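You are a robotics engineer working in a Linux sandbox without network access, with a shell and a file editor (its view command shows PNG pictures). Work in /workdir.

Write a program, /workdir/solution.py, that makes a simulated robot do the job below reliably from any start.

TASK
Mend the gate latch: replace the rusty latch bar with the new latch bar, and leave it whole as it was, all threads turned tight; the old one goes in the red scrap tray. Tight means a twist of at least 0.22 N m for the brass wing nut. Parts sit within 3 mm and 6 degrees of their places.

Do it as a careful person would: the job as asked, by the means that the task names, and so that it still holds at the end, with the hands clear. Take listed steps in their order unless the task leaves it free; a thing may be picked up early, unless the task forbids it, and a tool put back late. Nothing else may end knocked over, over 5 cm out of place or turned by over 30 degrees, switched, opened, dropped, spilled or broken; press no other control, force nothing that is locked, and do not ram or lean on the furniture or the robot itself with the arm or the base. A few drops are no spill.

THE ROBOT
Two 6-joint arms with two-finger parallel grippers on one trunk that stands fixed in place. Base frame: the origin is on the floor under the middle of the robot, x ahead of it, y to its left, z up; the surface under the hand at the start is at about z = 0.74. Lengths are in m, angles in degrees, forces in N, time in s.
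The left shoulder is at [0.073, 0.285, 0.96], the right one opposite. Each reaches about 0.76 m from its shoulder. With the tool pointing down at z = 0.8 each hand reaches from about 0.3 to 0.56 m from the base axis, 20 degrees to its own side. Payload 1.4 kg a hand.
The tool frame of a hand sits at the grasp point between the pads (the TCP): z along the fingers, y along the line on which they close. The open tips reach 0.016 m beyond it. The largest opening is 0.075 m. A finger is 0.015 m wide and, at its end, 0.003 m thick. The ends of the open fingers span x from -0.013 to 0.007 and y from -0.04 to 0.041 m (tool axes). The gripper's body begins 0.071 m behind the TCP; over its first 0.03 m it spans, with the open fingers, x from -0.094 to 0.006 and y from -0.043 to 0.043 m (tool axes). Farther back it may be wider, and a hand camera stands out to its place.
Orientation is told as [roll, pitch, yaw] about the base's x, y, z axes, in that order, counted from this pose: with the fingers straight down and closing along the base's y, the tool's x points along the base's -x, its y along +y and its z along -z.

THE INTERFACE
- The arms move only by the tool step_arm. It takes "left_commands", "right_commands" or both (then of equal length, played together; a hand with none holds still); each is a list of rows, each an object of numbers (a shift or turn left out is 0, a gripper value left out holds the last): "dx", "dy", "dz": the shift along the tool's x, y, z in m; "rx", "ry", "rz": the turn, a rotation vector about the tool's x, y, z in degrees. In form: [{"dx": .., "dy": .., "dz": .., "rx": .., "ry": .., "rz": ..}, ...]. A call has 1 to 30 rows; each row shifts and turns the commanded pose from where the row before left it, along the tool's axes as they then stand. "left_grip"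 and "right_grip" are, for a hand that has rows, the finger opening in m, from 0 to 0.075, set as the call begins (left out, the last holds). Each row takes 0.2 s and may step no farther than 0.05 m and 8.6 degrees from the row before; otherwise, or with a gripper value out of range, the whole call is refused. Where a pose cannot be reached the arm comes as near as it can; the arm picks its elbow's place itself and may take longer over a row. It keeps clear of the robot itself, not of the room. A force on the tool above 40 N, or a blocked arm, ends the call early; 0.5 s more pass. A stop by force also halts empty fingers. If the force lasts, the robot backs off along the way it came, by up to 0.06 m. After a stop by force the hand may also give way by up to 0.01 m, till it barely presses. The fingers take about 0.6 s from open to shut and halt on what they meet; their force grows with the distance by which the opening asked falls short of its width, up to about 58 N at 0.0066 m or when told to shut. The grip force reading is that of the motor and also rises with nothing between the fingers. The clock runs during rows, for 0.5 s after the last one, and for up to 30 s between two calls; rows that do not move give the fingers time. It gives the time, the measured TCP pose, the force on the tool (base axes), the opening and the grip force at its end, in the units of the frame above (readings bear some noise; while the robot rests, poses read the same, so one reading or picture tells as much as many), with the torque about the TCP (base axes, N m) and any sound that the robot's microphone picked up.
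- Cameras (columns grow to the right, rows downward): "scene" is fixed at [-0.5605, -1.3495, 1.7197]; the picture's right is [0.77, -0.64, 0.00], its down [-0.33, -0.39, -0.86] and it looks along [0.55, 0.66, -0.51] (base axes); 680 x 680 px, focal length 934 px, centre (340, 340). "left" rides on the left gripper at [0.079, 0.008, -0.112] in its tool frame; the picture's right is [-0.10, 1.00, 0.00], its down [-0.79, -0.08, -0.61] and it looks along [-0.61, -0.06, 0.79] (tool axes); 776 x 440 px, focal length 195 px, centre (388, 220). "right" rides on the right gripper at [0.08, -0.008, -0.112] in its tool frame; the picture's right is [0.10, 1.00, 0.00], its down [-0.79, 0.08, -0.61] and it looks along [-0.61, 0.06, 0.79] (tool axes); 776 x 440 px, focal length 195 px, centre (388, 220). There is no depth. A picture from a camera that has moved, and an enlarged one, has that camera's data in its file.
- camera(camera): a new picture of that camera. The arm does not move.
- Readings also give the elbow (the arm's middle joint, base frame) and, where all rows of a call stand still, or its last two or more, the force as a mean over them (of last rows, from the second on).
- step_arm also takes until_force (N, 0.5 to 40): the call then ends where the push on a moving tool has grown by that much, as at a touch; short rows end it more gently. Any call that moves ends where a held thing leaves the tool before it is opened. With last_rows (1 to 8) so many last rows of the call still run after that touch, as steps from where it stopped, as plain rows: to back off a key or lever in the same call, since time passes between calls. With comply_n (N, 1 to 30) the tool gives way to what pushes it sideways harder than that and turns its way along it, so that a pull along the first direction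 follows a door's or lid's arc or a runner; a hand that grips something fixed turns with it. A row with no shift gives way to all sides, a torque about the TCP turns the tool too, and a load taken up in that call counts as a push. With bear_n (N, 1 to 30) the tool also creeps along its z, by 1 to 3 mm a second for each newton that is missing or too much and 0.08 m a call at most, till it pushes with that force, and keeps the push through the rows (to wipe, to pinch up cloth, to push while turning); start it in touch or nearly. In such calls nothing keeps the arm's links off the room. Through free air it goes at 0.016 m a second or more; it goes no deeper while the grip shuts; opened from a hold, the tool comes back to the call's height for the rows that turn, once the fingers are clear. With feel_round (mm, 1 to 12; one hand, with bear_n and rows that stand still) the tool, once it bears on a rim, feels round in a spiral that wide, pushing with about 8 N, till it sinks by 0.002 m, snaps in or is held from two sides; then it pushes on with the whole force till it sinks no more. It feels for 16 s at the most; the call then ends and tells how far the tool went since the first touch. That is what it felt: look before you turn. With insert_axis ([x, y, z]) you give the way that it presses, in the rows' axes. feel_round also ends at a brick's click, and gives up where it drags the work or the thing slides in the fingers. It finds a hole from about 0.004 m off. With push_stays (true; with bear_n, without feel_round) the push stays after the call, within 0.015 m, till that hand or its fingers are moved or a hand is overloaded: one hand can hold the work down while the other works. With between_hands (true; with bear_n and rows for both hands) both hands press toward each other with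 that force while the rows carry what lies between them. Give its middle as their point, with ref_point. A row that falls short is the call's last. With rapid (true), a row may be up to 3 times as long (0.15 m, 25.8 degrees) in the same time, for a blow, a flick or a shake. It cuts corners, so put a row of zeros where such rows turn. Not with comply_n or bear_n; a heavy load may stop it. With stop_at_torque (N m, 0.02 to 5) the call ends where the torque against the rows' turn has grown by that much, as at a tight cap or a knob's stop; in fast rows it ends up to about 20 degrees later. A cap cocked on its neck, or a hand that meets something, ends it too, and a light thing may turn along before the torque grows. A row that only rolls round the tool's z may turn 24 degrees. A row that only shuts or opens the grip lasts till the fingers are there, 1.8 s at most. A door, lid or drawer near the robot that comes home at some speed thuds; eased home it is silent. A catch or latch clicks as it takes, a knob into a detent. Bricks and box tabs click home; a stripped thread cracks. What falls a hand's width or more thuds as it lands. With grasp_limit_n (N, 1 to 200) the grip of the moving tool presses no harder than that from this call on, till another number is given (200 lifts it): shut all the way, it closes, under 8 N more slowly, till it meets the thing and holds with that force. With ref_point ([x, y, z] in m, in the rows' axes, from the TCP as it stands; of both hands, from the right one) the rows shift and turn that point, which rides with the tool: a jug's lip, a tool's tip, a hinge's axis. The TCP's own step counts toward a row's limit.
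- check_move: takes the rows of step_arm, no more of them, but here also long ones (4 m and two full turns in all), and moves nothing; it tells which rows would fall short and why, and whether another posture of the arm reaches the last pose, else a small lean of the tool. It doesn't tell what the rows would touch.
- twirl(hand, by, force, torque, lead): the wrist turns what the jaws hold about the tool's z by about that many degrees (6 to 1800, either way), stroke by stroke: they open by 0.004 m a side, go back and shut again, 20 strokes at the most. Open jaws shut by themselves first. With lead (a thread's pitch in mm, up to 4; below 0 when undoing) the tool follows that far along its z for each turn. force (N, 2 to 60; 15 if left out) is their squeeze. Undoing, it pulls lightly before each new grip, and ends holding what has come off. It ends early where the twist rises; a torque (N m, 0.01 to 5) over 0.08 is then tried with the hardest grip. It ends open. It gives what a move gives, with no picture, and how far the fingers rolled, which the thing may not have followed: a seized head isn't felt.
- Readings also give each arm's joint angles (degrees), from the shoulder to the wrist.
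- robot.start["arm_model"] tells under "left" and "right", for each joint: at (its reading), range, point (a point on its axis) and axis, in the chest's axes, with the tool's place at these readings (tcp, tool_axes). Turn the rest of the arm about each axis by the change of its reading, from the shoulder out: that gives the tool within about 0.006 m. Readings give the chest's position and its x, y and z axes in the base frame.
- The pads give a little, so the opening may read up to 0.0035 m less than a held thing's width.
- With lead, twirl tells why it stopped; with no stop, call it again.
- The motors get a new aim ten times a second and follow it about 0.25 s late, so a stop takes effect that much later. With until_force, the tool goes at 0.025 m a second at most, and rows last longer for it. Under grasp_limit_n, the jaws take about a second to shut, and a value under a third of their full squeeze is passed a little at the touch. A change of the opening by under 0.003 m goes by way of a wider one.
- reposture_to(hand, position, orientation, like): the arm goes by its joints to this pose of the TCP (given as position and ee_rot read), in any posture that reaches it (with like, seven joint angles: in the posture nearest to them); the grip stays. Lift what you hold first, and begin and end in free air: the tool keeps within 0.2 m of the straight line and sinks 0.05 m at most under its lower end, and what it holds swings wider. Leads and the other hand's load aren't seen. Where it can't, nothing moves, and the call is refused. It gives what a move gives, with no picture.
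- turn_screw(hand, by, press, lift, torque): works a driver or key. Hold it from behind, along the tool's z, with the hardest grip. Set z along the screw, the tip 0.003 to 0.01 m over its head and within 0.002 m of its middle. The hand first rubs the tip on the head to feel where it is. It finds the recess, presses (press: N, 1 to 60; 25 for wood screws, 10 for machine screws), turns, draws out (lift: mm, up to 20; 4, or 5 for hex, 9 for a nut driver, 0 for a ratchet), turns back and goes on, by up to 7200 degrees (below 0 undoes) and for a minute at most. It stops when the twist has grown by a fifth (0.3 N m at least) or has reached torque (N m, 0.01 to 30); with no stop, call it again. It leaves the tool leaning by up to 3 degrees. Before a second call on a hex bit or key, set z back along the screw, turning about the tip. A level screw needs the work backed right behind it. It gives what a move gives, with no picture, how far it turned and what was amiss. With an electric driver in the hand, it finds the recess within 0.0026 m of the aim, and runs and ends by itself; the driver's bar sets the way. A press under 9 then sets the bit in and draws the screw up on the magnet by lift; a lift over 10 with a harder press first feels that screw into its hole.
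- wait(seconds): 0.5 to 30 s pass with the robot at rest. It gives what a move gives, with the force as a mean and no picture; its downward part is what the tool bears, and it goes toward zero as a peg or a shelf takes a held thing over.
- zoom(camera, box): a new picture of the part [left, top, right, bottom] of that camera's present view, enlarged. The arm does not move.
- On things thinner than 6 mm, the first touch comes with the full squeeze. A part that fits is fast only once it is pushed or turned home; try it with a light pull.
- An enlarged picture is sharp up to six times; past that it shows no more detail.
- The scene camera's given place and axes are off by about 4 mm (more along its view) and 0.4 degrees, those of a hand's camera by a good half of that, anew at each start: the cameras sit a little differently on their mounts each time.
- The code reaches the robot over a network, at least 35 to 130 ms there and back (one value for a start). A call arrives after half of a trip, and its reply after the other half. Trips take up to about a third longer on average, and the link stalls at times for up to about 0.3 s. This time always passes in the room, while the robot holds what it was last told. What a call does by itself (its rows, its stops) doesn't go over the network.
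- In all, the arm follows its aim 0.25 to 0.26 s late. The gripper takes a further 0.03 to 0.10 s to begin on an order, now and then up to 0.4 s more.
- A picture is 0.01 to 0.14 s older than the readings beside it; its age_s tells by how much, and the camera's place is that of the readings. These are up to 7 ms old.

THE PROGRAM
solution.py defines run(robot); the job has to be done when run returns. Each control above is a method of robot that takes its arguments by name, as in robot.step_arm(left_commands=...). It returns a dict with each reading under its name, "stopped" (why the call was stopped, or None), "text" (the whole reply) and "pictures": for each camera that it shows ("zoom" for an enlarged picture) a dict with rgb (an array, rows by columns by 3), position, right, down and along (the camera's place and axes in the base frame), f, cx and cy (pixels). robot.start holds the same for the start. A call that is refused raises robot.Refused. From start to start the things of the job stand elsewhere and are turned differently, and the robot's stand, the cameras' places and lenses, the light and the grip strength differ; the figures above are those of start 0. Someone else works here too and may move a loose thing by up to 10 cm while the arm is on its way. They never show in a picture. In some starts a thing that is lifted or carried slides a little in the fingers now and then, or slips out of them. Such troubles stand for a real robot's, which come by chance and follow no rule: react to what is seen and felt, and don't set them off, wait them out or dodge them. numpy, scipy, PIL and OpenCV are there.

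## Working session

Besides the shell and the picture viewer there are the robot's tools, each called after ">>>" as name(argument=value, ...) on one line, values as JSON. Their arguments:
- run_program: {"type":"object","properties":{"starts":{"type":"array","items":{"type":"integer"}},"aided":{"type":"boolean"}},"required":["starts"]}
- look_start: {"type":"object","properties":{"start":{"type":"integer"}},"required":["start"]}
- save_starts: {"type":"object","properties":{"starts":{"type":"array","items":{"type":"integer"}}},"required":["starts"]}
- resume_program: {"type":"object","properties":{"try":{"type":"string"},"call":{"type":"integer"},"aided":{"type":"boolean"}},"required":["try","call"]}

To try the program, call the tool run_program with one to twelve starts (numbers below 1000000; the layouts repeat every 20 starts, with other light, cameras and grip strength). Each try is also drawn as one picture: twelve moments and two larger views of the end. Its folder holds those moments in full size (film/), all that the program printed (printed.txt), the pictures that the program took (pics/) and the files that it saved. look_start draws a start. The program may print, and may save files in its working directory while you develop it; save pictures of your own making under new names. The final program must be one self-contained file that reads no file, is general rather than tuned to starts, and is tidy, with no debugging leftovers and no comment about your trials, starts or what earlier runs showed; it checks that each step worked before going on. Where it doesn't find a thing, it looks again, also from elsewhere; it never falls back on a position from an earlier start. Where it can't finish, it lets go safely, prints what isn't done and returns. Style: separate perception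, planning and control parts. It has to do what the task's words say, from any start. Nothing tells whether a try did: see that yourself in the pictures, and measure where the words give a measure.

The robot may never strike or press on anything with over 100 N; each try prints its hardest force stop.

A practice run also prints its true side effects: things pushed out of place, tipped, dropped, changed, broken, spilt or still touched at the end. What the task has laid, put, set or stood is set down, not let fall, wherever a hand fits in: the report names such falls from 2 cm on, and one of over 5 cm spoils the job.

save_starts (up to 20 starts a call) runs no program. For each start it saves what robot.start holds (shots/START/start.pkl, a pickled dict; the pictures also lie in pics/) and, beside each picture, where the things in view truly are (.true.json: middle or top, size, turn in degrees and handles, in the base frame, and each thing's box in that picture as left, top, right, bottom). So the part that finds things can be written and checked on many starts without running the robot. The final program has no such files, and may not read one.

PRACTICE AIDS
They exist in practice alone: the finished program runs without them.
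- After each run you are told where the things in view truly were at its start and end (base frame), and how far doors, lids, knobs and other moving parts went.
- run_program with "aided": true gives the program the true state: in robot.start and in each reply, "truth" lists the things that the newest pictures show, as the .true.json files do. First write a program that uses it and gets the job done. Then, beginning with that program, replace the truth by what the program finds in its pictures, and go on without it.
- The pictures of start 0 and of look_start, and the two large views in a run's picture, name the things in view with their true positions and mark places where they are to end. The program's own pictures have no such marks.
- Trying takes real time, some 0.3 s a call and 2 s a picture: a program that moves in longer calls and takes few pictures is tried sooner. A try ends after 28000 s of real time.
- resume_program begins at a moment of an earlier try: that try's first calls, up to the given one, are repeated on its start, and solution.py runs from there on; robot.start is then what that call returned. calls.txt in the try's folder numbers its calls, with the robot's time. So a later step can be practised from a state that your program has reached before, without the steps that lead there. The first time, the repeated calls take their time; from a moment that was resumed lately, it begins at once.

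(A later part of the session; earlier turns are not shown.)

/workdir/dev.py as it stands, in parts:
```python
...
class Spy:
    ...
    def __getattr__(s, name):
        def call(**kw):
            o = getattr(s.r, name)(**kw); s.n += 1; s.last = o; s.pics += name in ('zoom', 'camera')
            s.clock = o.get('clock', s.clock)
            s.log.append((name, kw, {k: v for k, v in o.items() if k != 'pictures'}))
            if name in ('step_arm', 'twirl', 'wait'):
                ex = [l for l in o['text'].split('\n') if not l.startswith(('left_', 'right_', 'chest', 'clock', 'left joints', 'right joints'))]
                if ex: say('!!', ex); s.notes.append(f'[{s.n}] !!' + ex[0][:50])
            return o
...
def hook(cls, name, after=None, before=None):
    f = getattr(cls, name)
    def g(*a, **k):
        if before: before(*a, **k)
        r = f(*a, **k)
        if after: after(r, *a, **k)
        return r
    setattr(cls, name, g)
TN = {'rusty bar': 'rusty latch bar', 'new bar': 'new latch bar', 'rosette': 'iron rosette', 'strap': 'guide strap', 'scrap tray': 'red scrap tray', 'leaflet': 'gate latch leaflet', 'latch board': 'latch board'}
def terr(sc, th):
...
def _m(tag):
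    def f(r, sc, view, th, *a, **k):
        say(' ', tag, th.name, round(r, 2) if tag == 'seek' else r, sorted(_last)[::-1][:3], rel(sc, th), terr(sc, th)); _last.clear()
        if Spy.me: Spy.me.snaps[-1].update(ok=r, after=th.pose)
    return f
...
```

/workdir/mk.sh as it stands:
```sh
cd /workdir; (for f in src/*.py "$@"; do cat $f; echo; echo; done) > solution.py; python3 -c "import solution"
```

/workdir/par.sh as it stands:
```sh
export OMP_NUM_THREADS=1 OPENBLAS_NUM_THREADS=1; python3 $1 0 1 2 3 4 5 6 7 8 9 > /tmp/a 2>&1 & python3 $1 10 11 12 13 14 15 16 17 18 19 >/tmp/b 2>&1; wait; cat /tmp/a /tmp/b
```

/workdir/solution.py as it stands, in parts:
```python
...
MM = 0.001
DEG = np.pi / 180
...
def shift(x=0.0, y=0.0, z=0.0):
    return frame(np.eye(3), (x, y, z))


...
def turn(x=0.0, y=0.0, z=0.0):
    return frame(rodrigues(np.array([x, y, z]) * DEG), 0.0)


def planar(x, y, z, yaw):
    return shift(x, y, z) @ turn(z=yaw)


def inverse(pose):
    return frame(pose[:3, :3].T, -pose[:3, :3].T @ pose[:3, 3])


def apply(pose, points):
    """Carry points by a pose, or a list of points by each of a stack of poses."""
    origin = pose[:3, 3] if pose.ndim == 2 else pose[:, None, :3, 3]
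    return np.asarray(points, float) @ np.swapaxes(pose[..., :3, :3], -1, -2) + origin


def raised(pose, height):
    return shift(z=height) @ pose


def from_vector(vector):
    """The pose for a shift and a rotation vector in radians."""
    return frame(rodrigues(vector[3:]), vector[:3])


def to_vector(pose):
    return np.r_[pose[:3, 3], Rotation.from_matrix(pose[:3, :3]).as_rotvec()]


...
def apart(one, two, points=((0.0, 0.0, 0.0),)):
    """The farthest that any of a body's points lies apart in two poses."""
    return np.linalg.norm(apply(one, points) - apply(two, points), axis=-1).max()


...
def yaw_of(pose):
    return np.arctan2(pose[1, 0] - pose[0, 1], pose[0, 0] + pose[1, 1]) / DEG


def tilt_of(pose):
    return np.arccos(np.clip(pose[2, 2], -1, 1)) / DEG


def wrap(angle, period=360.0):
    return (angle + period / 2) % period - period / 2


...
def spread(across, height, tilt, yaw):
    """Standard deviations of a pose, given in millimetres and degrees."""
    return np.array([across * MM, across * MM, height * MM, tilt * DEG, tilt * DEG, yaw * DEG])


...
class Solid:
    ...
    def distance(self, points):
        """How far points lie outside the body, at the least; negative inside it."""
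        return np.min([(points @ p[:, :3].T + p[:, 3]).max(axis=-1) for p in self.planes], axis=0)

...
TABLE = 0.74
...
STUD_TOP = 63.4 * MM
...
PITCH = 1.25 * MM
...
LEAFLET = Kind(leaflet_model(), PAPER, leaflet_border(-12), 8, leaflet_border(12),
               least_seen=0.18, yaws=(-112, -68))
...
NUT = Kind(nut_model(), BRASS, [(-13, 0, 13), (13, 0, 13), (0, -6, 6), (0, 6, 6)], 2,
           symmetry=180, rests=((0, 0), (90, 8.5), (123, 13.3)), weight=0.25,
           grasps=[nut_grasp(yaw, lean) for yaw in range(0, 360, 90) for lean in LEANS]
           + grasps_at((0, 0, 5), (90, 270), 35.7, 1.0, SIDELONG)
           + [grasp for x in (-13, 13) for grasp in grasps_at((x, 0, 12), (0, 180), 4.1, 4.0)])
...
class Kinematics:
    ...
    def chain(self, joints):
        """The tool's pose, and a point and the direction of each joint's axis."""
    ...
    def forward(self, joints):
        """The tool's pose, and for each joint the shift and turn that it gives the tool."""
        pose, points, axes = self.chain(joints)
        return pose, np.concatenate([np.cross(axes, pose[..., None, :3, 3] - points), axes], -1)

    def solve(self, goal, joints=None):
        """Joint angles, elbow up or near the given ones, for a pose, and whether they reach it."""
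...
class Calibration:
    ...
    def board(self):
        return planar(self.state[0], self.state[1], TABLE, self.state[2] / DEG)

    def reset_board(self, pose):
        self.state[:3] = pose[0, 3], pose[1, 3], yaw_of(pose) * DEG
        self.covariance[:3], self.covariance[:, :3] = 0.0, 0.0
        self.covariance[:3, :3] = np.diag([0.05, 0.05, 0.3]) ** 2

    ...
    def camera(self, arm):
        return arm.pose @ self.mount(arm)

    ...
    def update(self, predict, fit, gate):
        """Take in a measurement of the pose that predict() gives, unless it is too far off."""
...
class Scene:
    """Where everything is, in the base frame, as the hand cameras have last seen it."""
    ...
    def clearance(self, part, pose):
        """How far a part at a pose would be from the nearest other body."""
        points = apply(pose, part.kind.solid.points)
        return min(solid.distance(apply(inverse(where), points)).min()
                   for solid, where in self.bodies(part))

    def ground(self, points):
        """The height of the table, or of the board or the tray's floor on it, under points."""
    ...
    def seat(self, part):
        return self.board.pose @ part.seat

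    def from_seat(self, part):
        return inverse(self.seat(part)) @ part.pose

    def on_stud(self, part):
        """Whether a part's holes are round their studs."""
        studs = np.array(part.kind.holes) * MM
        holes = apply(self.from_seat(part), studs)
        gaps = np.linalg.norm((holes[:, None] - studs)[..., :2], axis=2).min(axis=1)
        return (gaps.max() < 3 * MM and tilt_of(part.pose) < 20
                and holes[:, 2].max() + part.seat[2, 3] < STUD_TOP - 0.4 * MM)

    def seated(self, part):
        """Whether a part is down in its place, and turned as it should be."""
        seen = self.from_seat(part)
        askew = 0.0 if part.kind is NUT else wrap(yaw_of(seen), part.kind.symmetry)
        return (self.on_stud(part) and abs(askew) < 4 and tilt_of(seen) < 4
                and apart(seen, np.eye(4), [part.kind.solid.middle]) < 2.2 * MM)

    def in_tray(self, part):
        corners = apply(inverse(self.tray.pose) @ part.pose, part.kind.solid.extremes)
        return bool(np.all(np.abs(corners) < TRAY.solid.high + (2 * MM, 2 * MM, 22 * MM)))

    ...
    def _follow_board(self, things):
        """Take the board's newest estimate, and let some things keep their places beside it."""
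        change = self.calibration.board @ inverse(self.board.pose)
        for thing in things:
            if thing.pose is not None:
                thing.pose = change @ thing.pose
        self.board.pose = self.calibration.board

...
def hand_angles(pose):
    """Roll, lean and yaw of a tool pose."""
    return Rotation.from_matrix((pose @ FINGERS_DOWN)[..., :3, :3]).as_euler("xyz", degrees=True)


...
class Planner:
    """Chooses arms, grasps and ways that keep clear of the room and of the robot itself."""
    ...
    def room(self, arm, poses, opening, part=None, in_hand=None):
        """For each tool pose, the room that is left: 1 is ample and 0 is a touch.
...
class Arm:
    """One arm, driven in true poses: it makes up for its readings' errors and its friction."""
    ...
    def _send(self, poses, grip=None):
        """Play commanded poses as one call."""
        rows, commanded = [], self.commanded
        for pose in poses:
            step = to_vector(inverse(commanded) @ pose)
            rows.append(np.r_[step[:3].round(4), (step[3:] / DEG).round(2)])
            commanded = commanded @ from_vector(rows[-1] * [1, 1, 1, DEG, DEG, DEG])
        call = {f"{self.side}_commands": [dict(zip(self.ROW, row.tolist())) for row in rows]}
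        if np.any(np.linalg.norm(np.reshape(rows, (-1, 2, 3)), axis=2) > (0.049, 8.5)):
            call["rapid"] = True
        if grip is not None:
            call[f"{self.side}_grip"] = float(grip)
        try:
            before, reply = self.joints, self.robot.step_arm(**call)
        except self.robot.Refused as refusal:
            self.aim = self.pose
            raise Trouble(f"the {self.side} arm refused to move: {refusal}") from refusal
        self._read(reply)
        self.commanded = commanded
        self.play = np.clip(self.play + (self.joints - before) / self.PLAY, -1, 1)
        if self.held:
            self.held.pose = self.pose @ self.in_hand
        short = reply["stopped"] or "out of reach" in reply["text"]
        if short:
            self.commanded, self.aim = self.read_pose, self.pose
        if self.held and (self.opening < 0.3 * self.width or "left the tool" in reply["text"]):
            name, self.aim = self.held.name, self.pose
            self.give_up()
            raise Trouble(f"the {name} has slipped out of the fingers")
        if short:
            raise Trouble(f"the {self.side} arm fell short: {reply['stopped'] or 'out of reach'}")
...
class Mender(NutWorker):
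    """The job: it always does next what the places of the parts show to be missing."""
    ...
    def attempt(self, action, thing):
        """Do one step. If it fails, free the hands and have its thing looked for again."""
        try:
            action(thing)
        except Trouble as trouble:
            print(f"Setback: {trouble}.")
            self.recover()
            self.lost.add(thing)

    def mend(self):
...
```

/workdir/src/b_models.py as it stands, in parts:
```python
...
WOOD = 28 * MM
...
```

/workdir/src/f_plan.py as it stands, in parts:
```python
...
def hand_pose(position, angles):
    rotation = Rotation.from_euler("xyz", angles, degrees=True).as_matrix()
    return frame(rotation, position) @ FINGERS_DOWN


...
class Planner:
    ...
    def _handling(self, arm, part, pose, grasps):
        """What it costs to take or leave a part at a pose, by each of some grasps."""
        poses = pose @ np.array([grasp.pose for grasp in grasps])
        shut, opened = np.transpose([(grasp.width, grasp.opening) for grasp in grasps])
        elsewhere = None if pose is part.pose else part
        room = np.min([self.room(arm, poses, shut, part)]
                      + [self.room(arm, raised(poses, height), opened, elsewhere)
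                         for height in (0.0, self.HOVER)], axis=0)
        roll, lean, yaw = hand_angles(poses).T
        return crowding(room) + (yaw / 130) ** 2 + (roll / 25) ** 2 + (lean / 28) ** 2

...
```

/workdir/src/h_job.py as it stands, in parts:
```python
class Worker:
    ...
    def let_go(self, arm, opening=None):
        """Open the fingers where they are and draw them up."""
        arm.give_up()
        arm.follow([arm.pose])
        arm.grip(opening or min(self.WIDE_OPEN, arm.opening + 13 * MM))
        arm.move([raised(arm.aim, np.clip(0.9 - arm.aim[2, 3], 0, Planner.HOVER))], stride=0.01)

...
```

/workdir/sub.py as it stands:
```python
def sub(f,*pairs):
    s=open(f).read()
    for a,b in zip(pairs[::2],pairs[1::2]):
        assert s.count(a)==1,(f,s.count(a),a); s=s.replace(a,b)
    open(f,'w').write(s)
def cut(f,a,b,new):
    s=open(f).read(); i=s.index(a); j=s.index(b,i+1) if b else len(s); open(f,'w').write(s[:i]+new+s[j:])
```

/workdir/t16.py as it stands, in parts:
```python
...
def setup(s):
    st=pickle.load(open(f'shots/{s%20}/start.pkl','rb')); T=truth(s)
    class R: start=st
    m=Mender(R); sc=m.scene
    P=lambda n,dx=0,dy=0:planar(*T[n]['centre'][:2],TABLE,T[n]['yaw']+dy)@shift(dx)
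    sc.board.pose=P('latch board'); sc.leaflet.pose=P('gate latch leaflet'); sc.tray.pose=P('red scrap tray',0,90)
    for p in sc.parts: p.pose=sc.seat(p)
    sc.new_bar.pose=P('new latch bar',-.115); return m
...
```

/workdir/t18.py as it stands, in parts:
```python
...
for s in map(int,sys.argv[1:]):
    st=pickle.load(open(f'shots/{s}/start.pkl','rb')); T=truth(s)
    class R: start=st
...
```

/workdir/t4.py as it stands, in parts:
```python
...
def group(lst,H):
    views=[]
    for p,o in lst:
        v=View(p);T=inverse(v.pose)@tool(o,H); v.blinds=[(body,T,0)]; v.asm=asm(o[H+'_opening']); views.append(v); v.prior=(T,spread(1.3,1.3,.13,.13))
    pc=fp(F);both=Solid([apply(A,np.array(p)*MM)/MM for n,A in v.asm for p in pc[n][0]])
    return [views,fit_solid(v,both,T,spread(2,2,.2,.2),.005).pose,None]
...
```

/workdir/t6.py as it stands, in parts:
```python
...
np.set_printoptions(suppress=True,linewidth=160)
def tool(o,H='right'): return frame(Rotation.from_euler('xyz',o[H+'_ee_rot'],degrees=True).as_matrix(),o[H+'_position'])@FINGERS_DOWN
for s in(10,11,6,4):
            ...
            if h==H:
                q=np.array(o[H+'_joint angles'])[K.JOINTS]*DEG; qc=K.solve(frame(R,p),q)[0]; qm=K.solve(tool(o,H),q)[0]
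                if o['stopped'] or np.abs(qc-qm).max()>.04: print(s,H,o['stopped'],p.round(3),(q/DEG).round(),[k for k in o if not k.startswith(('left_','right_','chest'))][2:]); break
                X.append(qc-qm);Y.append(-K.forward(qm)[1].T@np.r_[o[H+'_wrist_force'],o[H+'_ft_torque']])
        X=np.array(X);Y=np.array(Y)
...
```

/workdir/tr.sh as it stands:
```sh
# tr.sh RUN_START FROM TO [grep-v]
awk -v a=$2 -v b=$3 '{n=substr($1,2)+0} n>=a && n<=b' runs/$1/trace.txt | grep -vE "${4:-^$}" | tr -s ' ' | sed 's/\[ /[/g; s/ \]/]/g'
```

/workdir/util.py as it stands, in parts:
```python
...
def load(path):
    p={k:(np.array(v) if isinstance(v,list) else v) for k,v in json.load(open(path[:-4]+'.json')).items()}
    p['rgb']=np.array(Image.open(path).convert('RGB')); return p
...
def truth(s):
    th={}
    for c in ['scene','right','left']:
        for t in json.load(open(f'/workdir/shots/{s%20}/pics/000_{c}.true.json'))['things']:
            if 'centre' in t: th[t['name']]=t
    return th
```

```bash
cd /workdir && cat > mock.py <<'EOF'
# kinematic mock of robot and perception: tests the job logic only. usage: mock.py SEED... (env SLIP=prob per row, MOVE=1)
import os,sys,pickle,time,io
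from solution import *
import solution as S
from util import truth
SLIP=float(os.environ.get('SLIP',0)); MOVE=int(os.environ.get('MOVE',0)); NSLIP=int(os.environ.get('NSLIP',1))
class W:
    class Refused(Exception): pass
    def __init__(w,seed):
        w.rng=np.random.default_rng(seed); s=seed%20; w.start=pickle.load(open(f'shots/{s}/start.pkl','rb')); T=truth(s)
        w.m=Mender(w); w.sc=sc=w.m.scene; w.T={t.name:t for t in sc.parts+[sc.board,sc.tray,sc.leaflet]}
        P=lambda n,dx=0,dy=0:planar(*T[n]['centre'][:2],TABLE,T[n]['yaw']+dy)@shift(dx)
        sc.board.pose=P('latch board'); sc.leaflet.pose=P('gate latch leaflet'); sc.tray.pose=P('red scrap tray',0,90)
        for p in sc.parts: p.pose=sc.seat(p)
        sc.new_bar.pose=P('new latch bar',-.115)
        w.h={n:0.0 for n in sc.nuts}; w.clock=0; w.ev=[]; w.slips=0; w.moved=False; w.worst=(1,)
        w.A={k:dict(cmd=a.read_pose,q=a.joints,pose=a.read_pose,o=.075,held=None,ih=None,T=0,k=a.kinematics) for k,a in w.m.arms.items()}
    def floor(w,p,pose):
        """how far the part has to be raised"""
        sc=w.sc; pts=apply(pose,p.kind.solid.points); need=(sc.ground(pts)-pts[:,2]).max()
        loc=inverse(sc.seat(p))@pose; H=np.array(p.kind.holes)*MM; holes=apply(loc,H); gap=np.linalg.norm((holes[:,None]-H)[...,:2],axis=2).min(1).max()
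        top=STUD_TOP-p.seat[2,3]; was=apply(sc.from_seat(p),H)[:,2].max()<top-.5*MM and gap<6*MM
        if gap<10*MM and tilt_of(pose)<30:
            fits=was or gap<(2*MM if p.kind is NUT else 1*MM)
            need=max(need,((8*MM if p.kind is NUT else 0) if fits else top)-holes[:,2].min())
        return need
    def land(w,p):
        pose=p.pose; fall=-w.floor(p,pose)
        if fall>.02: w.ev.append(f'fall {p.name} {fall*1e3:.0f}')
        roll=0
        if tilt_of(pose)>45 or fall>.02: roll=p.kind.rests[w.rng.integers(len(p.kind.rests)) if fall>.02 else 1][0]
        if tilt_of(pose)>45 and fall<=.02: new=pose
        else:
          for i in range(200):
            yaw=np.arctan2(pose[1,0],pose[0,0])/DEG; j=(fall>.02)*(1+i/5)
            new=planar(*(pose[:2,3]+j*w.rng.normal(size=2)*.012),pose[2,3],yaw+j*w.rng.normal()*(60 if p.kind is NUT else 8))@turn(x=roll)
            if not j or w.sc.clearance(p,raised(new,w.floor(p,new)+MM))>0: break
        p.pose=raised(new,w.floor(p,new))
    def step_arm(w,rapid=False,**kw):
        side=[k for k in kw if k.endswith('commands')][0].split('_')[0]; A=w.A[side]; sc=w.sc; text=''; stopped=None; rows=kw[side+'_commands']; g=kw.get(side+'_grip')
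        assert 1<=len(rows)<=30
        if g is not None:
            assert 0<=g<=.075
            if A['held'] and g>A['o']+MM:
                p=A['held']; A['held']=None
                if w.h.get(p) is None: w.land(p)
            if not A['held']:
                old,A['o']=A['o'],g
                for p in sc.parts:
                    q=apply(inverse(A['pose'])@p.pose,p.kind.solid.points); q=q[(q[:,0]>-8*MM)&(q[:,0]<6*MM)&(q[:,2]<16*MM)&(q[:,2]>-.03)&(abs(q[:,1])<old/2+MM)]
                    if len(q) and np.ptp(q[:,1])>g:
                        A['held']=p; A['o']=np.ptp(q[:,1])-1.5*MM; A['ih']=shift(y=-(q[:,1].max()+q[:,1].min())/2*(not sc.on_stud(p)))@inverse(A['pose'])@p.pose
        for r in rows:
            v=np.array([r.get(k,0) for k in Arm.ROW]); lim=3 if rapid else 1
            if np.linalg.norm(v[:3])>.05*lim or np.linalg.norm(v[3:])>8.6*lim: raise w.Refused('row too long')
            A['cmd']=A['cmd']@from_vector(v*[1,1,1,DEG,DEG,DEG]); k=A['k']; qc,ok=k.solve(A['cmd'],A['q']); p=A['held']; w.clock+=.2
            lo,hi=k.limits.copy(); lo[2]=0
            if not ok or (qc<lo).any() or (qc>hi).any(): text='out of reach'; A['cmd']=A['pose']; break
            if p: qc=qc-p.kind.weight*k.forward(qc)[1][:,2]/Arm.STIFFNESS
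            q=np.clip(A['q'],qc-Arm.FRICTION,qc+Arm.FRICTION); pose=k.chain(q)[0]; A['T']=0
            if p:
                d=wrap(yaw_of(pose@A['ih'])-yaw_of(p.pose))
                if w.h.get(p) is None:
                    need=w.floor(p,pose@A['ih']); pose=raised(pose,max(0,need)); p.pose=pose@A['ih']
                    if need>.015: w.ev.append(f'press {p.name} {need*1e3:.0f}')
                    if p.kind is NUT and need>0 and d<-3 and sc.on_stud(p): w.h[p]=8*MM
                    if need<-.004 and w.rng.random()<SLIP*3: A['ih']=turn(y=w.rng.normal()*3)@shift(z=abs(w.rng.normal())*MM)@A['ih']
                    if need<-.004 and w.slips<NSLIP and w.rng.random()<SLIP:
                        w.slips+=1; A['held']=None; A['o']=0; w.land(p); w.ev.append(f'slip {p.name} tilt{tilt_of(p.pose):.0f}'); text='the held thing left the tool'
                else:
                    w.h[p]=max(w.h[p]+PITCH*d/360,-PITCH*40/360); A['T']=.06*(d<0)+max(0,-w.h[p])/PITCH*360*.021
                    p.pose=sc.seat(p)@planar(0,0,w.h[p],yaw_of(sc.from_seat(p))+d); pose=shift(*(p.pose-pose@A['ih'])[:3,3])@pose
                    if w.h[p]>8.3*MM: w.h[p]=None
                q,_=k.solve(pose,q)
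            A['q'],A['pose']=q,pose
            if text: break
            w.trail.append((pose,A['o']))
        if w.trail:
            near=min(sc.parts,key=lambda t:np.linalg.norm(t.middle-A['pose'][:3,3]))
            rm=S.Planner.room(w.m.planner,w.m.arms[side],[t[0] for t in w.trail],A['o'],A['held'] or near,None).min(); w.trail.clear()
            w.worst=min(w.worst,(round(float(rm),2),round(w.clock)))
        w.clock+=.6; o=dict(text=text,stopped=stopped,clock=w.clock)
        for s,B in w.A.items():
            o.update({s+'_position':B['pose'][:3,3],s+'_ee_rot':hand_angles(B['pose']),s+'_joint angles':np.insert(B['q'],2,0)/DEG,s+'_opening':B['o'],s+'_wrist_force':np.zeros(3),s+'_ft_torque':[0,0,B['T']]})
        for t in [sc.new_bar]:
            if MOVE and not w.moved and not A['held'] and np.linalg.norm(A['pose'][:3,3]-t.middle)<.13:
                w.moved=True
                for i in range(99):
                    a=w.rng.random()*6.3; new=shift(*(w.rng.uniform(.04,.1)*np.array([np.cos(a),np.sin(a),0])))@t.pose; pts=apply(new,t.kind.solid.extremes)
                    if sc.clearance(t,new)>.02 and pts[:,0].min()>sc.tray.pose[0,3]-.16 and LEAFLET.solid.distance(apply(inverse(sc.leaflet.pose),pts)).min()>.02 and pts[:,0].max()<sc.leaflet.pose[0,3]+.05: t.pose=new; w.ev.append('moved'); break
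        return o
    trail=[]
class V: pass
def sees(v,t):
    p=apply(inverse(v.pose),t.middle); return p[2]>0 and abs(p[0]/p[2])<(1.9 if v.wide else .9) and (-1.1 if v.wide else -.85)<p[1]/p[2]<(1.1 if v.wide else .17)
def picture(sc,arm,wide=False):
    v=V(); v.pose=sc.calibration.camera(arm); v.wide=wide; w.clock+=1; w.pics+=1; return v
def near(th,guess):
    t=w.T[th.name].pose
    return t if guess is None else min((t@turn(z=a) for a in range(0,360,th.kind.symmetry)),key=lambda p:apart(p,guess,th.kind.solid.extremes))
def measure(sc,v,th,sigma=spread(3,1.5,1.5,4),guess=None):
    guess=th.pose if guess is None else guess; t=near(th,guess); ok=sees(v,w.T[th.name]) and np.all(abs(to_vector(inverse(guess)@t))<2*sigma+spread(2,2,2,2))
    if ok: th.pose=t
    return ok
def seek(sc,v,th,nr,radius,least=.7):
    ok=(sees(v,w.T[th.name]) or th is sc.leaflet) and np.linalg.norm((w.T[th.name].middle-nr[:3,3])[:2])<radius and least<=.95
    if ok: th.pose=near(th,th.pose)
    return .95*ok
def align(sc,arm,v):
    sc.calibration.state[3:]=0; sc.calibration.reset_board(w.sc.board.pose); sc._follow_board([]); return sees(v,w.sc.board) or True
Scene.picture,Scene.measure,Scene.seek,Scene.align,Scene.calibrate_mount=picture,measure,seek,align,lambda s,a:None
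S.search=lambda *a:[w.sc.board.pose]
if hasattr(S,'hook'):
    for n in('measure','seek'): S.hook(Scene,n,S._m(n))
for seed in map(int,sys.argv[1:]):
    seed+=int(os.environ.get('ADD',0)); t0=time.time(); w=W(seed); w.pics=0; out=io.StringIO()
    try:
        with contextlib.redirect_stdout(out): Mender(S.Spy(w) if hasattr(S,'Spy') else w).mend()
    except Exception:
        import traceback; print(traceback.format_exc()[-600:])
    sc=w.sc; good=sc.in_tray(sc.rusty_bar) and all(sc.seated(p) for p in sc.parts[1:]) and all((h or 1)<-PITCH*11/360 for h in w.h.values())
    L=[l.replace('Setback: ','') for l in out.getvalue().split('\n') if l and 'mended' not in l]
    print(seed,'OK' if good else 'FAIL',f'{w.clock:.0f}s p{w.pics} cpu{time.time()-t0:.0f}',w.worst,w.ev[:6],dict(collections.Counter(L)),flush=True)
EOF
sh mk.sh dev.py; time python3 mock.py 0
```

```text
^^^^
  File "/workdir/solution.py", line 1557, in find
    return self.find_board()
           ~~~~~~~~~~~~~~~^^
  File "/workdir/solution.py", line 1547, in find_board
    best = max(best, scene.seek(view, scene.leaflet, behind, 0.2, best))
                     ~~~~~~~~~~^^^^^^^^^^^^^^^^^^^^^^^^^^^^^^^^^^^^^^^^
  File "/workdir/solution.py", line 2059, in g
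    if after: after(r, *a, **k)
              ~~~~~^^^^^^^^^^^^
  File "/workdir/solution.py", line 2085, in f
    if Spy.me: Spy.me.snaps[-1].update(ok=r, after=th.pose)
               ~~~~~~~~~~~~^^^^
IndexError: list index out of range

0 FAIL 1s p1 cpu0 (1,) [] {}
real	0m0.609s
user	0m0.854s
sys	0m0.068s
```

```bash
cd /workdir && sed -i 's/if Spy.me: Spy.me.snaps\[-1\]/if Spy.me and Spy.me.snaps: Spy.me.snaps[-1]/' dev.py && sh mk.sh dev.py; time python3 mock.py 0; grep -c . /tmp/trace.txt; grep -E "==|TROUBLE" /tmp/trace.txt | head -40
```

```text
0 FAIL 656s p119 cpu10 (0.85, 8) [] {'Not done: the new bar is not in its place; the rosette is not in its place; the strap is not in its place; the pivot wing nut is not in its place; the near wing nut is not in its place; the far wing nut is not in its place; the pivot wing nut is not tight; the near wing nut is not tight; the far wing nut is not tight.': 1}
848
[0 0s] == find latch board
[0 0s] == survey latch board
[10 34s] == unscrew pivot wing nut
[75 176s] == unscrew near wing nut
[144 319s] == unscrew far wing nut
[213 462s] == lay_aside strap
[223 481s] == lay_aside rosette
[233 502s] == scrap rusty bar
[246 531s] == fit new bar
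[260 566s] == fit new bar
[273 591s] == fit new bar
[281 603s] == fit new bar
[289 615s] == fit new bar
[297 627s] == fit new bar
[305 639s] == fit new bar
real	0m10.264s
user	0m10.496s
sys	0m0.080s
```

```bash
cd /workdir && cat > mt.sh <<'EOF'
awk -v a=$1 -v b=$2 '{n=substr($1,2)+0} n>=a && n<=b' /tmp/trace.txt | grep -vE "${3:-^$}" | tr -s ' ' | sed 's/\[ /[/g; s/ \]/]/g; s/ F .*//'
EOF
sh mt.sh 246 273
```

```text
[246 531s] !! ['']
[246 531s] arm r 4 at [404. 66.4 805.4 -0. 0.1 -59.9] off [0.2 0.3 0.1 0.1 -0.1 0.] o33.5
[246 531s] measure rusty bar True [] [-141.1 98.5 -33. 0. -84.] 
[246 531s] == fit new bar
[246 531s] -- grab new bar 
[246 531s] transfer right [0. 0. 78.] [0. 0. -66.] c1.4
[247 537s] !! ['']
[247 537s] arm r 19 at [385. -519.7 801.1 -0.1 -0. 78.] off [0.3 -0. 0.1 0. -0.1 0.] o37.0
[247 537s] measure new bar True [] [528.5 -17.9 -37. 0. 144.] 
[248 539s] !! ['']
[248 539s] arm r 5 at [385. -519.7 769.1 -0.1 -0. 78.] off [0.3 -0. 0.1 0. -0.1 0.] o37.0
[248 539s] measure new bar True [] [528.5 -17.9 -37. 0. 144.] 
[249 541s] !! ['']
[249 541s] arm r 1 at [379.4 -513.9 770.3 1.3 -1.3 78.] off [-5.3 5.7 1.3 1.5 1. -0.] o20.5
[249 541s] -- lift right
[250 542s] !! ['']
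[250 542s] arm r 3 at [383.9 -518.2 780.3 0.2 -0.4 78.] off [-0.7 1.4 -0.7 0.4 0.1 0.] o20.5
[250 542s] measure new bar False [] [532.9 -12.4 -26.3 1.4 144.] 
[250 542s] measure new bar True [] [527. -18.9 -26. 0.5 144.] 
[250 542s] -- thread_on right 
[251 550s] !! ['']
[251 550s] arm r 30 at [380. -210.6 909.2 -0.1 0.2 -48.] off [0. -43.8 66.7 0.2 0.1 18.] o20.5
[252 552s] !! ['']
[252 552s] arm r 8 at [379.7 -166.4 842.6 -0.1 0.1 -66.] off [-0.3 0.4 0.1 0.1 0.1 0.] o20.5
[252 552s] measure new bar True [] [-0.4 -0.4 36.7 0.1 0.] 
[253 554s] !! ['']
[253 554s] arm r 3 at [379.7 -166.4 834.5 -0.1 0.1 -66.] off [-0.3 0.4 0. 0.1 0.1 0.] o20.5
[253 554s] measure new bar True [] [-0.4 -0.4 28.6 0.1 0.] 
[254 556s] !! ['']
[254 556s] arm r 1 at [379.8 -166.9 834.4 -0.1 -0.1 -66.] off [-0.2 -0.1 0.4 -0.1 0. 0.] o20.5
[255 558s] !! ['']
[255 558s] arm r 5 at [379.9 -166.9 827.4 -0.1 -0.1 -66.] off [-0.1 -0.1 -0. -0.1 0. 0.] o20.5
[255 558s] measure new bar True [] [0.2 -0.1 21.3 0.1 0.] 
[256 561s] !! ['']
[256 561s] arm r 7 at [379.9 -166.9 807.5 -0.1 -0.1 -66.] off [-0.1 -0.1 -0.1 -0.1 0. 0.] o20.5
[256 561s] measure new bar True [] [0.2 -0.1 1.3 0.1 0.] 
[256 561s] -- press_down right 
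[257 563s] !! ['']
[257 563s] arm r 2 at [380. -166.9 806.2 -0.1 -0.1 -66.] off [-0. -0.1 3.1 -0.1 0. 0.] o20.5
[257 563s] -- let_go right
[258 564s] !! ['']
[258 564s] arm r 1 at [380.8 -169.8 807.8 -0.3 -1.1 -66.] off [0.8 -2.9 1.6 -1. -0.3 0.] o20.5
[259 564s] !! ['']
[259 564s] arm r 1 at [380.7 -167.9 808.3 -0.1 -0.5 -66.] off [0.7 -1. 2.1 -0.4 -0.2 0.] o33.5
[260 566s] !! ['']
[260 566s] arm r 4 at [380.5 -167.9 837.9 -0.1 -0.5 -66.] off [0.5 -1. -0.3 -0.4 -0.2 0.] o33.5
[260 566s] measure new bar True [] [3.5 1.2 0. 0. 0.] 
[260 566s] == fit new bar
[260 566s] -- grab new bar 
[260 566s] transfer right [0. 0. -6.] [0. 0. -6.] c0.0
[261 569s] !! ['']
[261 569s] arm r 7 at [380.5 -172.1 837.9 -0.2 -0.1 -6.] off [0.4 -0.5 -0.1 -0.2 -0.1 -0.] o37.0
[261 569s] measure new bar True [] [3.5 1.2 0. 0. 0.] 
[262 571s] !! ['']
[262 571s] arm r 5 at [380.3 -172. 806. -0.1 -0.1 -6.] off [0.3 -0.4 -0. -0.2 -0.1 -0.] o37.0
[262 571s] measure new bar True [] [3.5 1.2 0. 0. 0.] 
[263 573s] !! ['']
[263 573s] arm r 1 at [378.9 -172.7 806.4 -0.4 0.2 -6.] off [-1.1 -1.2 0.4 -0.4 0.3 -0.] o20.5
[263 573s] -- lift right
[264 575s] !! ['']
[264 575s] arm r 4 at [379.6 -172.2 825.1 -0.2 0. -6.] off [-0.4 -0.7 -0.1 -0.2 0.1 0.] o20.5
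[265 576s] !! ['']
[265 576s] arm r 4 at [379.6 -172.2 844.3 -0.2 0. -6.] off [-0.4 -0.7 -0.1 -0.2 0.1 0.] o20.5
[265 576s] measure new bar True [] [4.2 0.4 38.2 0.2 0.] 
[265 576s] -- thread_on right 
[266 578s] !! ['']
[266 578s] arm r 1 at [379.7 -167.9 843.1 -0.1 -0.2 -6.] off [0.2 0.1 0.8 0. -0.1 0.] o20.5
[266 578s] measure new bar True [] [-0.1 0.2 37.2 0.1 0.] 
[267 580s] !! ['']
[267 580s] arm r 3 at [379.7 -167.9 834.2 -0.1 -0.1 -6.] off [0.2 0.1 -0.1 0. -0. -0.] o20.5
[267 580s] measure new bar True [] [-0.1 0.2 28.3 0. -0.] 
[268 583s] !! ['']
[268 583s] arm r 5 at [379.6 -167.9 827.3 -0.1 -0.1 -6.] off [0.1 0.1 -0.1 0. -0. -0.] o20.5
[268 583s] measure new bar True [] [-0.1 0.1 21.3 0. -0.] 
[269 586s] !! ['']
[269 586s] arm r 7 at [379.6 -167.9 807.3 -0.1 -0.1 -6.] off [0.1 0.1 -0.1 0. -0. -0.] o20.5
[269 586s] measure new bar True [] [-0.1 0.1 1.4 0. -0.] 
[269 586s] -- press_down right 
[270 588s] !! ['']
[270 588s] arm r 2 at [379.6 -167.9 805.9 -0.1 -0.1 -6.] off [0.2 0.1 3. 0. -0. -0.] o20.5
[270 588s] -- let_go right
[271 588s] !! ['']
[271 588s] arm r 1 at [381.7 -168.3 806.1 -0.3 -0.7 -6.] off [2. -0.4 0.2 -0.2 -0.5 -0.] o20.5
[272 589s] !! ['']
[272 589s] arm r 1 at [380.5 -168.5 806.4 -0.3 -0.4 -6.] off [0.8 -0.5 0.4 -0.2 -0.2 -0.] o33.5
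[273 591s] !! ['']
[273 591s] arm r 4 at [379.9 -168.6 837.7 -0.4 -0.3 -6.] off [0.3 -0.7 -0.2 -0.3 -0.1 -0.] o33.5
[273 591s] measure new bar True [] [0.1 2.5 0. 0. -0.] 
[273 591s] == fit new bar
[273 591s] -- grab new bar 
[273 591s] transfer right [0. 0. -6.] [0. 0. -6.] c0.0
```

```bash
cd /workdir && python3 - <<'EOF'
from sub import *
sub('mock.py',"            if p: qc=qc-p.kind.weight*k.forward(qc)[1][:,2]/Arm.STIFFNESS\n","""            if p:
                dq=p.kind.weight*k.forward(qc)[1][:,2]/Arm.STIFFNESS
                for share in (1,.75,.5,.25,0):
                    if w.floor(p,k.chain(np.clip(A['q'],qc-share*dq-Arm.FRICTION,qc-share*dq+Arm.FRICTION))[0]@A['ih'])<=0: break
                qc=qc-share*dq
""","        p.pose=raised(new,w.floor(p,new))\n","""        p.pose=raised(new,w.floor(p,new))
        if w.sc.on_stud(p): p.pose[:2,3]=w.sc.seat(p)[:2,3]
""")
sub('dev.py',"if not l.startswith(","if l and not l.startswith(")
EOF
sh mk.sh; time sh par.sh mock.py
```

```text
0 FAIL 727s p139 cpu10 (0.85, 8) [] {'Not done: the new bar is not in its place; the rosette is not in its place; the strap is not in its place; the pivot wing nut is not in its place; the near wing nut is not in its place; the far wing nut is not in its place; the pivot wing nut is not tight; the near wing nut is not tight; the far wing nut is not tight.': 1}
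1 OK 1092s p176 cpu13 (0.69, 175) [] {}
2 OK 1065s p168 cpu12 (0.85, 1038) [] {}
3 OK 1199s p194 cpu15 (0.58, 658) [] {}
4 OK 1069s p168 cpu15 (1,) [] {}
5 OK 1169s p194 cpu14 (0.73, 175) [] {}
6 OK 1068s p168 cpu14 (1,) [] {}
7 OK 1111s p184 cpu15 (0.66, 175) [] {}
8 OK 1058s p168 cpu16 (0.55, 4) [] {}
9 OK 1178s p195 cpu14 (0.6, 564) [] {}
10 OK 1191s p194 cpu13 (0.28, 355) [] {}
11 OK 1066s p168 cpu13 (0.91, 767) [] {}
12 OK 1186s p195 cpu13 (-0.03, 563) [] {}
13 OK 1067s p168 cpu14 (0.72, 646) [] {}
14 FAIL 726s p139 cpu13 (0.24, 3) [] {'Not done: the new bar is not in its place; the rosette is not in its place; the strap is not in its place; the pivot wing nut is not in its place; the near wing nut is not in its place; the far wing nut is not in its place; the pivot wing nut is not tight; the near wing nut is not tight; the far wing nut is not tight.': 1}
15 OK 1064s p168 cpu13 (0.64, 805) [] {}
16 OK 1067s p168 cpu14 (0.82, 44) [] {}
17 FAIL 709s p139 cpu11 (0.69, 517) [] {'Not done: the new bar is not in its place; the rosette is not in its place; the strap is not in its place; the pivot wing nut is not in its place; the near wing nut is not in its place; the far wing nut is not in its place; the pivot wing nut is not tight; the near wing nut is not tight; the far wing nut is not tight.': 1}
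18 OK 1063s p168 cpu14 (0.96, 15) [] {}
19 OK 1072s p168 cpu14 (0.5, 4) [] {}
real	2m17.947s
user	4m29.029s
sys	0m0.539s
```

```bash
cd /workdir && sh mk.sh dev.py; python3 mock.py 0 >/dev/null; sh mt.sh 255 273 | grep -v "^.*--" | cut -c1-120 | head -24; python3 mock.py 12 > /dev/null; grep -E " (55[0-9]|56[0-9])s\]" /tmp/trace.txt | tr -s ' ' | cut -c1-110
```

```text
[255 559s] arm r 7 at [379.9 -166.7 807.5 -0.1 -0. -66.] off [-0.1 -0.1 -0. -0.1 0. 0.] o20.5
[255 559s] measure new bar True [] [0.2 -0.1 1.4 0.1 0.] 
[256 561s] arm r 2 at [382.6 -165.2 806.8 0.7 0.1 -66.] off [2.6 1.4 3.8 0.4 -0.6 0.] o20.5
[257 562s] arm r 1 at [382.9 -166.4 806.5 0.6 -0.3 -66.] off [0.3 -1.2 -0.3 -0.4 -0.1 0.] o20.5
[258 563s] arm r 1 at [382.6 -165.2 806.8 0.7 0.1 -66.] off [0. -0. 0. -0. -0. -0.] o33.5
[259 564s] arm r 4 at [382.8 -165.2 838.8 0.7 0.1 -66.] off [0.3 0.1 0. -0. -0.1 -0.] o33.5
[259 564s] measure new bar True [] [-0.5 3.3 0. 0. 0.] 
[259 564s] == fit new bar
[259 564s] transfer right [0. 0. -6.] [0. 0. -6.] c0.0
[260 568s] arm r 8 at [382.6 -167.6 838.1 0.1 -0. -6.] off [0.2 0.2 0.1 0.1 -0. -0.] o37.0
[260 568s] measure new bar True [] [-0.5 3.3 0. 0. 0.] 
[261 570s] arm r 5 at [382.6 -167.6 806.1 0.1 -0. -6.] off [0.1 0.2 0.1 0. -0. 0.] o37.0
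[261 570s] measure new bar True [] [-0.5 3.3 0. 0. 0.] 
[262 572s] arm r 1 at [382.6 -167.6 806.1 0.1 -0. -6.] off [0.1 0.2 0.1 0. -0. 0.] o20.5
[263 573s] arm r 4 at [381.9 -168. 825.1 -0. 0.1 -6.] off [-0.6 -0.1 -0.1 -0. 0.1 0.] o20.5
[264 575s] arm r 4 at [381.9 -168. 844.3 -0. 0.1 -6.] off [-0.6 -0.1 -0.1 -0. 0.1 0.] o20.5
[264 575s] measure new bar True [] [-0.3 2.5 38.1 0.2 0.] 
[265 577s] arm r 1 at [378.8 -168.3 842.5 -0. 0. -5.9] off [-0.4 -0.3 0. -0. 0.1 0.1] o20.5
[265 577s] measure new bar True [] [0.4 -0.6 36.3 0.1 0.1] 
[266 579s] arm r 3 at [379.5 -168. 834.5 0.1 -0.1 -5.8] off [0.3 -0. 0.1 0. -0.1 0.2] o20.5
[266 579s] measure new bar True [] [-0. 0.1 28.5 0.1 0.2] 
[267 581s] arm r 5 at [379.4 -168. 827.5 0.1 -0.1 -5.8] off [0.2 -0. -0. 0. -0.1 0.2] o20.5
[267 581s] measure new bar True [] [0. -0. 21.4 0.1 0.2] 
[268 584s] arm r 7 at [379.5 -168. 807.5 0.1 -0.1 -5.8] off [0.2 -0. -0. -0. -0.1 0.2] o20.5
[288 551s] arm r 1 at [194.3 -29.6 803.4 0. 8. 4.5] off [-0.2 0. 0.1 0. 0. 0. ] o35.5 F [0. 0. 0.] T0.00
[288 551s] -- lift right
[289 552s] arm r 4 at [194.3 -29.6 818.6 0. 8. 4.5] off [-0.2 0.1 0. -0. 0. 0. ] o35.5 F [0. 0. 0.] T0.00
[290 554s] arm r 4 at [194.2 -29.6 833.8 -0. 8. 4.5] off [-0.2 0. 0. -0. 0. 0. ] o35.5 F [0. 0. 0.] T0.00
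[290 554s] measure rosette True [] [ 0. -0. 30.3 0. 0. ] 
[290 554s] -- put right 
[290 554s] -- bring right 
[290 554s] transfer right [-0. 8. 4.5] [0. 8. 4.5] c1.2
[291 558s] arm r 13 at [ 203.7 -153.8 798.5 0. 8. 4.5] off [-0. 0. 0. 0. 0. 0.] o35.5 F [0. 0. 0.] T0.00
[291 558s] measure rosette True [] [115. -48. -5. 0. 0.] 
[291 558s] -- press_down right 
[292 561s] arm r 6 at [ 203.3 -154.1 786.5 -0. 8.1 4.5] off [-0.3 -0.2 3. -0.1 0.1 0. ] o35.5 F [0. 0. 0.] T0.
[292 561s] -- let_go right
[293 561s] arm r 1 at [ 203.4 -154.1 786.5 -0. 8.1 4.5] off [ 0. -0. 0. 0. 0. 0.] o35.5 F [0. 0. 0.] T0.00
[294 562s] arm r 1 at [ 203.3 -154.1 786.5 -0. 8.1 4.5] off [-0. -0. 0. 0. 0. 0.] o48.5 F [0. 0. 0.] T0.00
[295 564s] arm r 4 at [ 203.3 -154.1 818.5 -0. 8.1 4.5] off [-0.1 -0.1 0. -0. 0. 0. ] o48.5 F [0. 0. 0.] T0.00
[295 564s] measure rosette True [] [115.1 -48.5 -17. 0. 0. ] 
[295 564s] == scrap rusty bar
[296 567s] arm r 9 at [289.9 65. 900. 0. 0. 0. ] off [-0.1 0. -0. 0. 0. 0. ] o75.0 F [0. 0. 0.] T0.00
[296 567s] seek scrap tray 0.95 [] [290. 115. 740. 0. 0.] 
[296 567s] -- grab rusty bar 
[296 567s] transfer left [ 0. 0. 12.] [ 0. 0. 75.] c1.9
```

```bash
cd /workdir && python3 - <<'EOF'
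from sub import *
sub('mock.py',"pose=raised(pose,max(0,need)); p.pose=pose@A['ih']\n","""pose=raised(pose,max(0,need))
                    if (need>0 or share<1) and np.linalg.norm((pose-A['pose'])[:2,3])<.006: pose[:2,3]=A['pose'][:2,3]
                    p.pose=pose@A['ih']
""")
EOF
sh mk.sh; cat > /tmp/t.py <<'EOF'
import sys; sys.path.insert(0,'/workdir')
from t16 import *
m=setup(12); sc=m.scene; pl=m.planner; a=m.arms['right']; np.set_printoptions(precision=2)
for n,x in zip(sc.nuts,(-140,-10,-75)): n.pose=sc.board.pose@planar(x*MM,.048,WOOD,0)
sc.strap.pose=sc.board.pose@planar(.146,0,WOOD,0); sc.rosette.pose=sc.board.pose@planar(-.01,-.048,WOOD,0)
P=[hand_pose((.2033,-.1541,z),(0,8.1,4.5)) for z in np.linspace(.7865,.8185,9)]
print(pl.room(a,P,.0485,sc.rosette)); sc.rusty_bar.pose=None; print(pl.room(a,P,.0485,sc.rosette))
EOF
python3 /tmp/t.py
```

```text
[ 0.6   0.13 -0.01 -0.01  0.13  1.    1.    1.    1.  ]
[1. 1. 1. 1. 1. 1. 1. 1. 1.]
```

```bash
cd /workdir && python3 - <<'EOF'
from sub import *
sub('src/f_plan.py',"for height in (0.0, self.HOVER)], axis=0)","for height in np.linspace(0, self.HOVER, 4)], axis=0)")
sub('src/h_job.py',"arm.opening + 13 * MM","arm.opening + 12 * MM")
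EOF
sh mk.sh; time SLIP=0.01 MOVE=1 sh par.sh mock.py | cut -c1-420
```

```text
Still running in the background as job /tmp/bash_jobs.1000/ed0989001fdb (pid 3674).
```

```bash
cat /tmp/a /tmp/b | cut -c1-420; ps aux | grep mock | head -3
```

```text
0 FAIL 165s p27 cpu3 (0.85, 8) ['slip pivot wing nut tilt0'] {'the pivot wing nut has slipped out of the fingers.': 1, 'the right arm refused to move: row too long.': 3, 'Not done: the rusty bar is not in the scrap tray; the new bar is not in its place; the pivot wing nut is not in its place; the pivot wing nut is not tight; the near wing nut is not tight; the far wing nut is not tight.': 1}
1 OK 1112s p177 cpu17 (0.76, 666) ['moved', 'fall rosette 25', 'slip rosette tilt0'] {'the new bar is not where it was.': 1, 'the rosette has slipped out of the fingers.': 1}
2 FAIL 310s p45 cpu4 (1,) ['fall near wing nut 50', 'slip near wing nut tilt123'] {'the near wing nut has slipped out of the fingers.': 1, 'the right arm refused to move: row too long.': 3, 'Not done: the rusty bar is not in the scrap tray; the new bar is not in its place; the pivot wing nut is not in its place; the near wing nut is not in its place; the pivot wing nut is not tight; the near wing nut is not tight; th
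/workdir/solution.py:1276: UserWarning: Gimbal lock detected. Setting third angle to zero since it is not possible to uniquely determine all angles.
  room = np.min([self.room(arm, poses, shut, part)]
/workdir/solution.py:1277: UserWarning: Gimbal lock detected. Setting third angle to zero since it is not possible to uniquely determine all angles.
  + [self.room(arm, raised(poses, height), opened, elsewhere)
/workdir/solution.py:1256: UserWarning: Gimbal lock detected. Setting third angle to zero since it is not possible to uniquely determine all angles.
  costs = (taking[possible] + self._handling(arm, part, target, chosen) + extra
3 OK 1302s p212 cpu50 (-0.03, 1170) ['fall rusty bar 50', 'slip rusty bar tilt95', 'moved'] {'the rusty bar has slipped out of the fingers.': 1, 'the left arm fell short: out of reach.': 1, 'the new bar is not where it was.': 1}
10 FAIL 670s p111 cpu32 (0.29, 192) ['fall rusty bar 132', 'slip rusty bar tilt0'] {'the rusty bar has slipped out of the fingers.': 1, 'the rusty bar is not where it was.': 6, 'Not done: the rusty bar is not in the scrap tray; the new bar is not in its place; the rosette is not in its place; the strap is not in its place; the pivot wing nut is not in its place; the near wing nut is not in its place; the far wing nut
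11 OK 1077s p170 cpu16 (0.93, 800) ['moved'] {'the new bar is not where it was.': 1}
12 OK 1201s p200 cpu17 (0.14, 1067) ['slip strap tilt0', 'moved'] {'the strap has slipped out of the fingers.': 1, 'the new bar is not where it was.': 1}
13 OK 1097s p173 cpu17 (0.96, 583) ['slip pivot wing nut tilt0', 'moved'] {'the pivot wing nut has slipped out of the fingers.': 1, 'the new bar is not where it was.': 1}
14 FAIL 309s p45 cpu5 (0.24, 3) ['slip near wing nut tilt0'] {'the near wing nut has slipped out of the fingers.': 1, 'the right arm refused to move: row too long.': 3, 'Not done: the rusty bar is not in the scrap tray; the new bar is not in its place; the pivot wing nut is not in its place; the near wing nut is not in its place; the pivot wing nut is not tight; the near wing nut is not tight; the far wing nut is not
15 FAIL 476s p68 cpu7 (0.54, 172) ['fall strap 72', 'slip strap tilt0'] {'the strap has slipped out of the fingers.': 1, 'the right arm refused to move: row too long.': 3, 'Not done: the rusty bar is not in the scrap tray; the new bar is not in its place; the strap is not in its place; the pivot wing nut is not in its place; the near wing nut is not in its place; the far wing nut is not in its place; the pivot wing n
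16 OK 1181s p173 cpu17 (-0.07, 1026) ['fall pivot wing nut 25', 'slip pivot wing nut tilt0', 'moved'] {'the pivot wing nut has slipped out of the fingers.': 1, 'the near wing nut is not between the fingers.': 2, 'the new bar is not where it was.': 1}
17 OK 1086s p173 cpu17 (0.64, 495) ['slip far wing nut tilt0', 'moved'] {'the far wing nut has slipped out of the fingers.': 1, 'the new bar is not where it was.': 1}
18 FAIL 166s p27 cpu3 (0.96, 15) ['fall pivot wing nut 50', 'slip pivot wing nut tilt0'] {'the pivot wing nut has slipped out of the fingers.': 1, 'the right arm refused to move: row too long.': 3, 'Not done: the rusty bar is not in the scrap tray; the new bar is not in its place; the pivot wing nut is not in its place; the pivot wing nut is not tight; the near wing nut is not tight; the far wing nut is not tight.': 
19 OK 1120s p173 cpu19 (0.31, 180) ['moved', 'slip new bar tilt0'] {'the new bar is not where it was.': 1, 'the new bar has slipped out of the fingers.': 1, 'the rosette is not between the fingers.': 2}
agent     3691  0.0  0.1   5260  4240 ?        S    00:20   0:00 sh par.sh mock.py
agent     3714  0.0  0.0   4320  2640 ?        S    00:29   0:00 grep mock
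```

```bash
cd /workdir; kill -INT 3693; sleep 1; tail -30 /tmp/a | grep -E "File" | cut -c1-120; kill -- -3674; python3 - <<'EOF'
import pickle,numpy as np
L=pickle.load(open('runs/009_start1/log.pkl','rb'))
for i,(n,k,o) in enumerate(L):
    if 'left the tool' in o.get('text',''):
        print(i,repr(o['stopped']),len(k['right_commands']),L[i-1][2].get('clock'),o['clock'],[l for l in o['text'].split('\n') if not l.startswith(('left_','right_','chest'))])
EOF
sh tr.sh 009_start1 385 394 | cut -c1-150
```

```text
388 'stopped in row 9 (right hand): the held thing left the tool; the commanded pose is now the measured one' 9 None 587.2 ['clock: 587.2', "right joints allow a turn about the tool's z of: [30.0, -210.0]", 'stopped in row 9 (right hand): the held thing left the tool; the commanded pose is now the measured one']
[385 581s] align right True ['0.88/227/True'] [354.4 -128.5 740. 0. -112.7] err[6.4 -3.5 0.] yaw-0.7 tilt0
[385 581s] measure rosette True [(0.92, 88)] [49.7 -46.8 -15.4 0.6 0.5] err[6.3 -2. 1.6] yaw-0.2 tilt0
[386 582s] arm r 1 at [338. -39.1 786.9 -0.5 -7.9 -45.6] off [0. -0.2 -0.6 -0.7 0.9 -1.] o34.1 F [-0.2 -1.9 2.] T0.01
[387 584s] arm r 3 at [338.6 -38.7 797.8 0.6 -8.1 -45.3] off [0.7 0.2 -1.7 -0.1 -0. -0.6] o34.1 F [-0.5 1.2 -2.] T-0.05
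[388 584s] align right True ['0.81/289/True'] [354.4 -128.4 740. 0. -112.7] err[6.4 -3.4 0.] yaw-0.7 tilt0
[388 584s] measure rosette True [(0.98, 66)] [49.5 -46.8 -4.5 1.4 0.6] err[6.3 -1.8 1.5] yaw-0.1 tilt1
[388 584s] == thread_on right 
[388 584s] == rest left
[389 587s] !! ['stopped in row 9 (right hand): the held thing left the tool; the commanded pose is now the measured one']
[389 587s] TROUBLE the right arm fell short: stopped in row 9 (right hand): the held thing left the tool; the commanded pose is now the measured one
[389 587s] == recover
[389 587s] == let_go right 
[390 588s] arm r 1 at [401.5 -13.2 826.6 -0.8 -8. -45.7] off [-0.1 -1.4 -3.1 -0.1 0.1 -0.1] o0.0 F [1.6 1.7 1.1] T0.00
[391 589s] arm r 1 at [401.2 -13.7 826.2 -0.9 -7.9 -45.7] off [-0.4 -1.9 -3.6 -0.1 0.2 -0.1] o12.0 F [-0.4 0.4 0.1] T-0.01
[392 590s] arm r 4 at [403.4 -13. 858.4 -0.9 -8. -45.7] off [1.8 -1.2 -3.3 -0.2 0.2 -0.1] o12.0 F [0.1 0.8 -1.5] T-0.01
[392 590s] == find rosette
[392 590s] == rest left
[393 593s] arm r 6 at [379.6 -14.3 899.9 -0.1 0. -0.2] off [1.1 -0.4 -0.1 -0.1 0. -0.2] o75.0 F [-0.5 -1.1 0.] T-0.04
[394 593s] align right True ['0.86/386/True'] [354.5 -128.4 740. 0. -112.7] err[6.5 -3.4 0.] yaw-0.7 tilt0
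[394 593s] seek rosette False [(0.0, 39), (0.0, 39), (0.0, 39)] [0.4 1.1 27.6 0.3 0.1] err[8.6 -3.9 27.6] yaw5.4 tilt0
```

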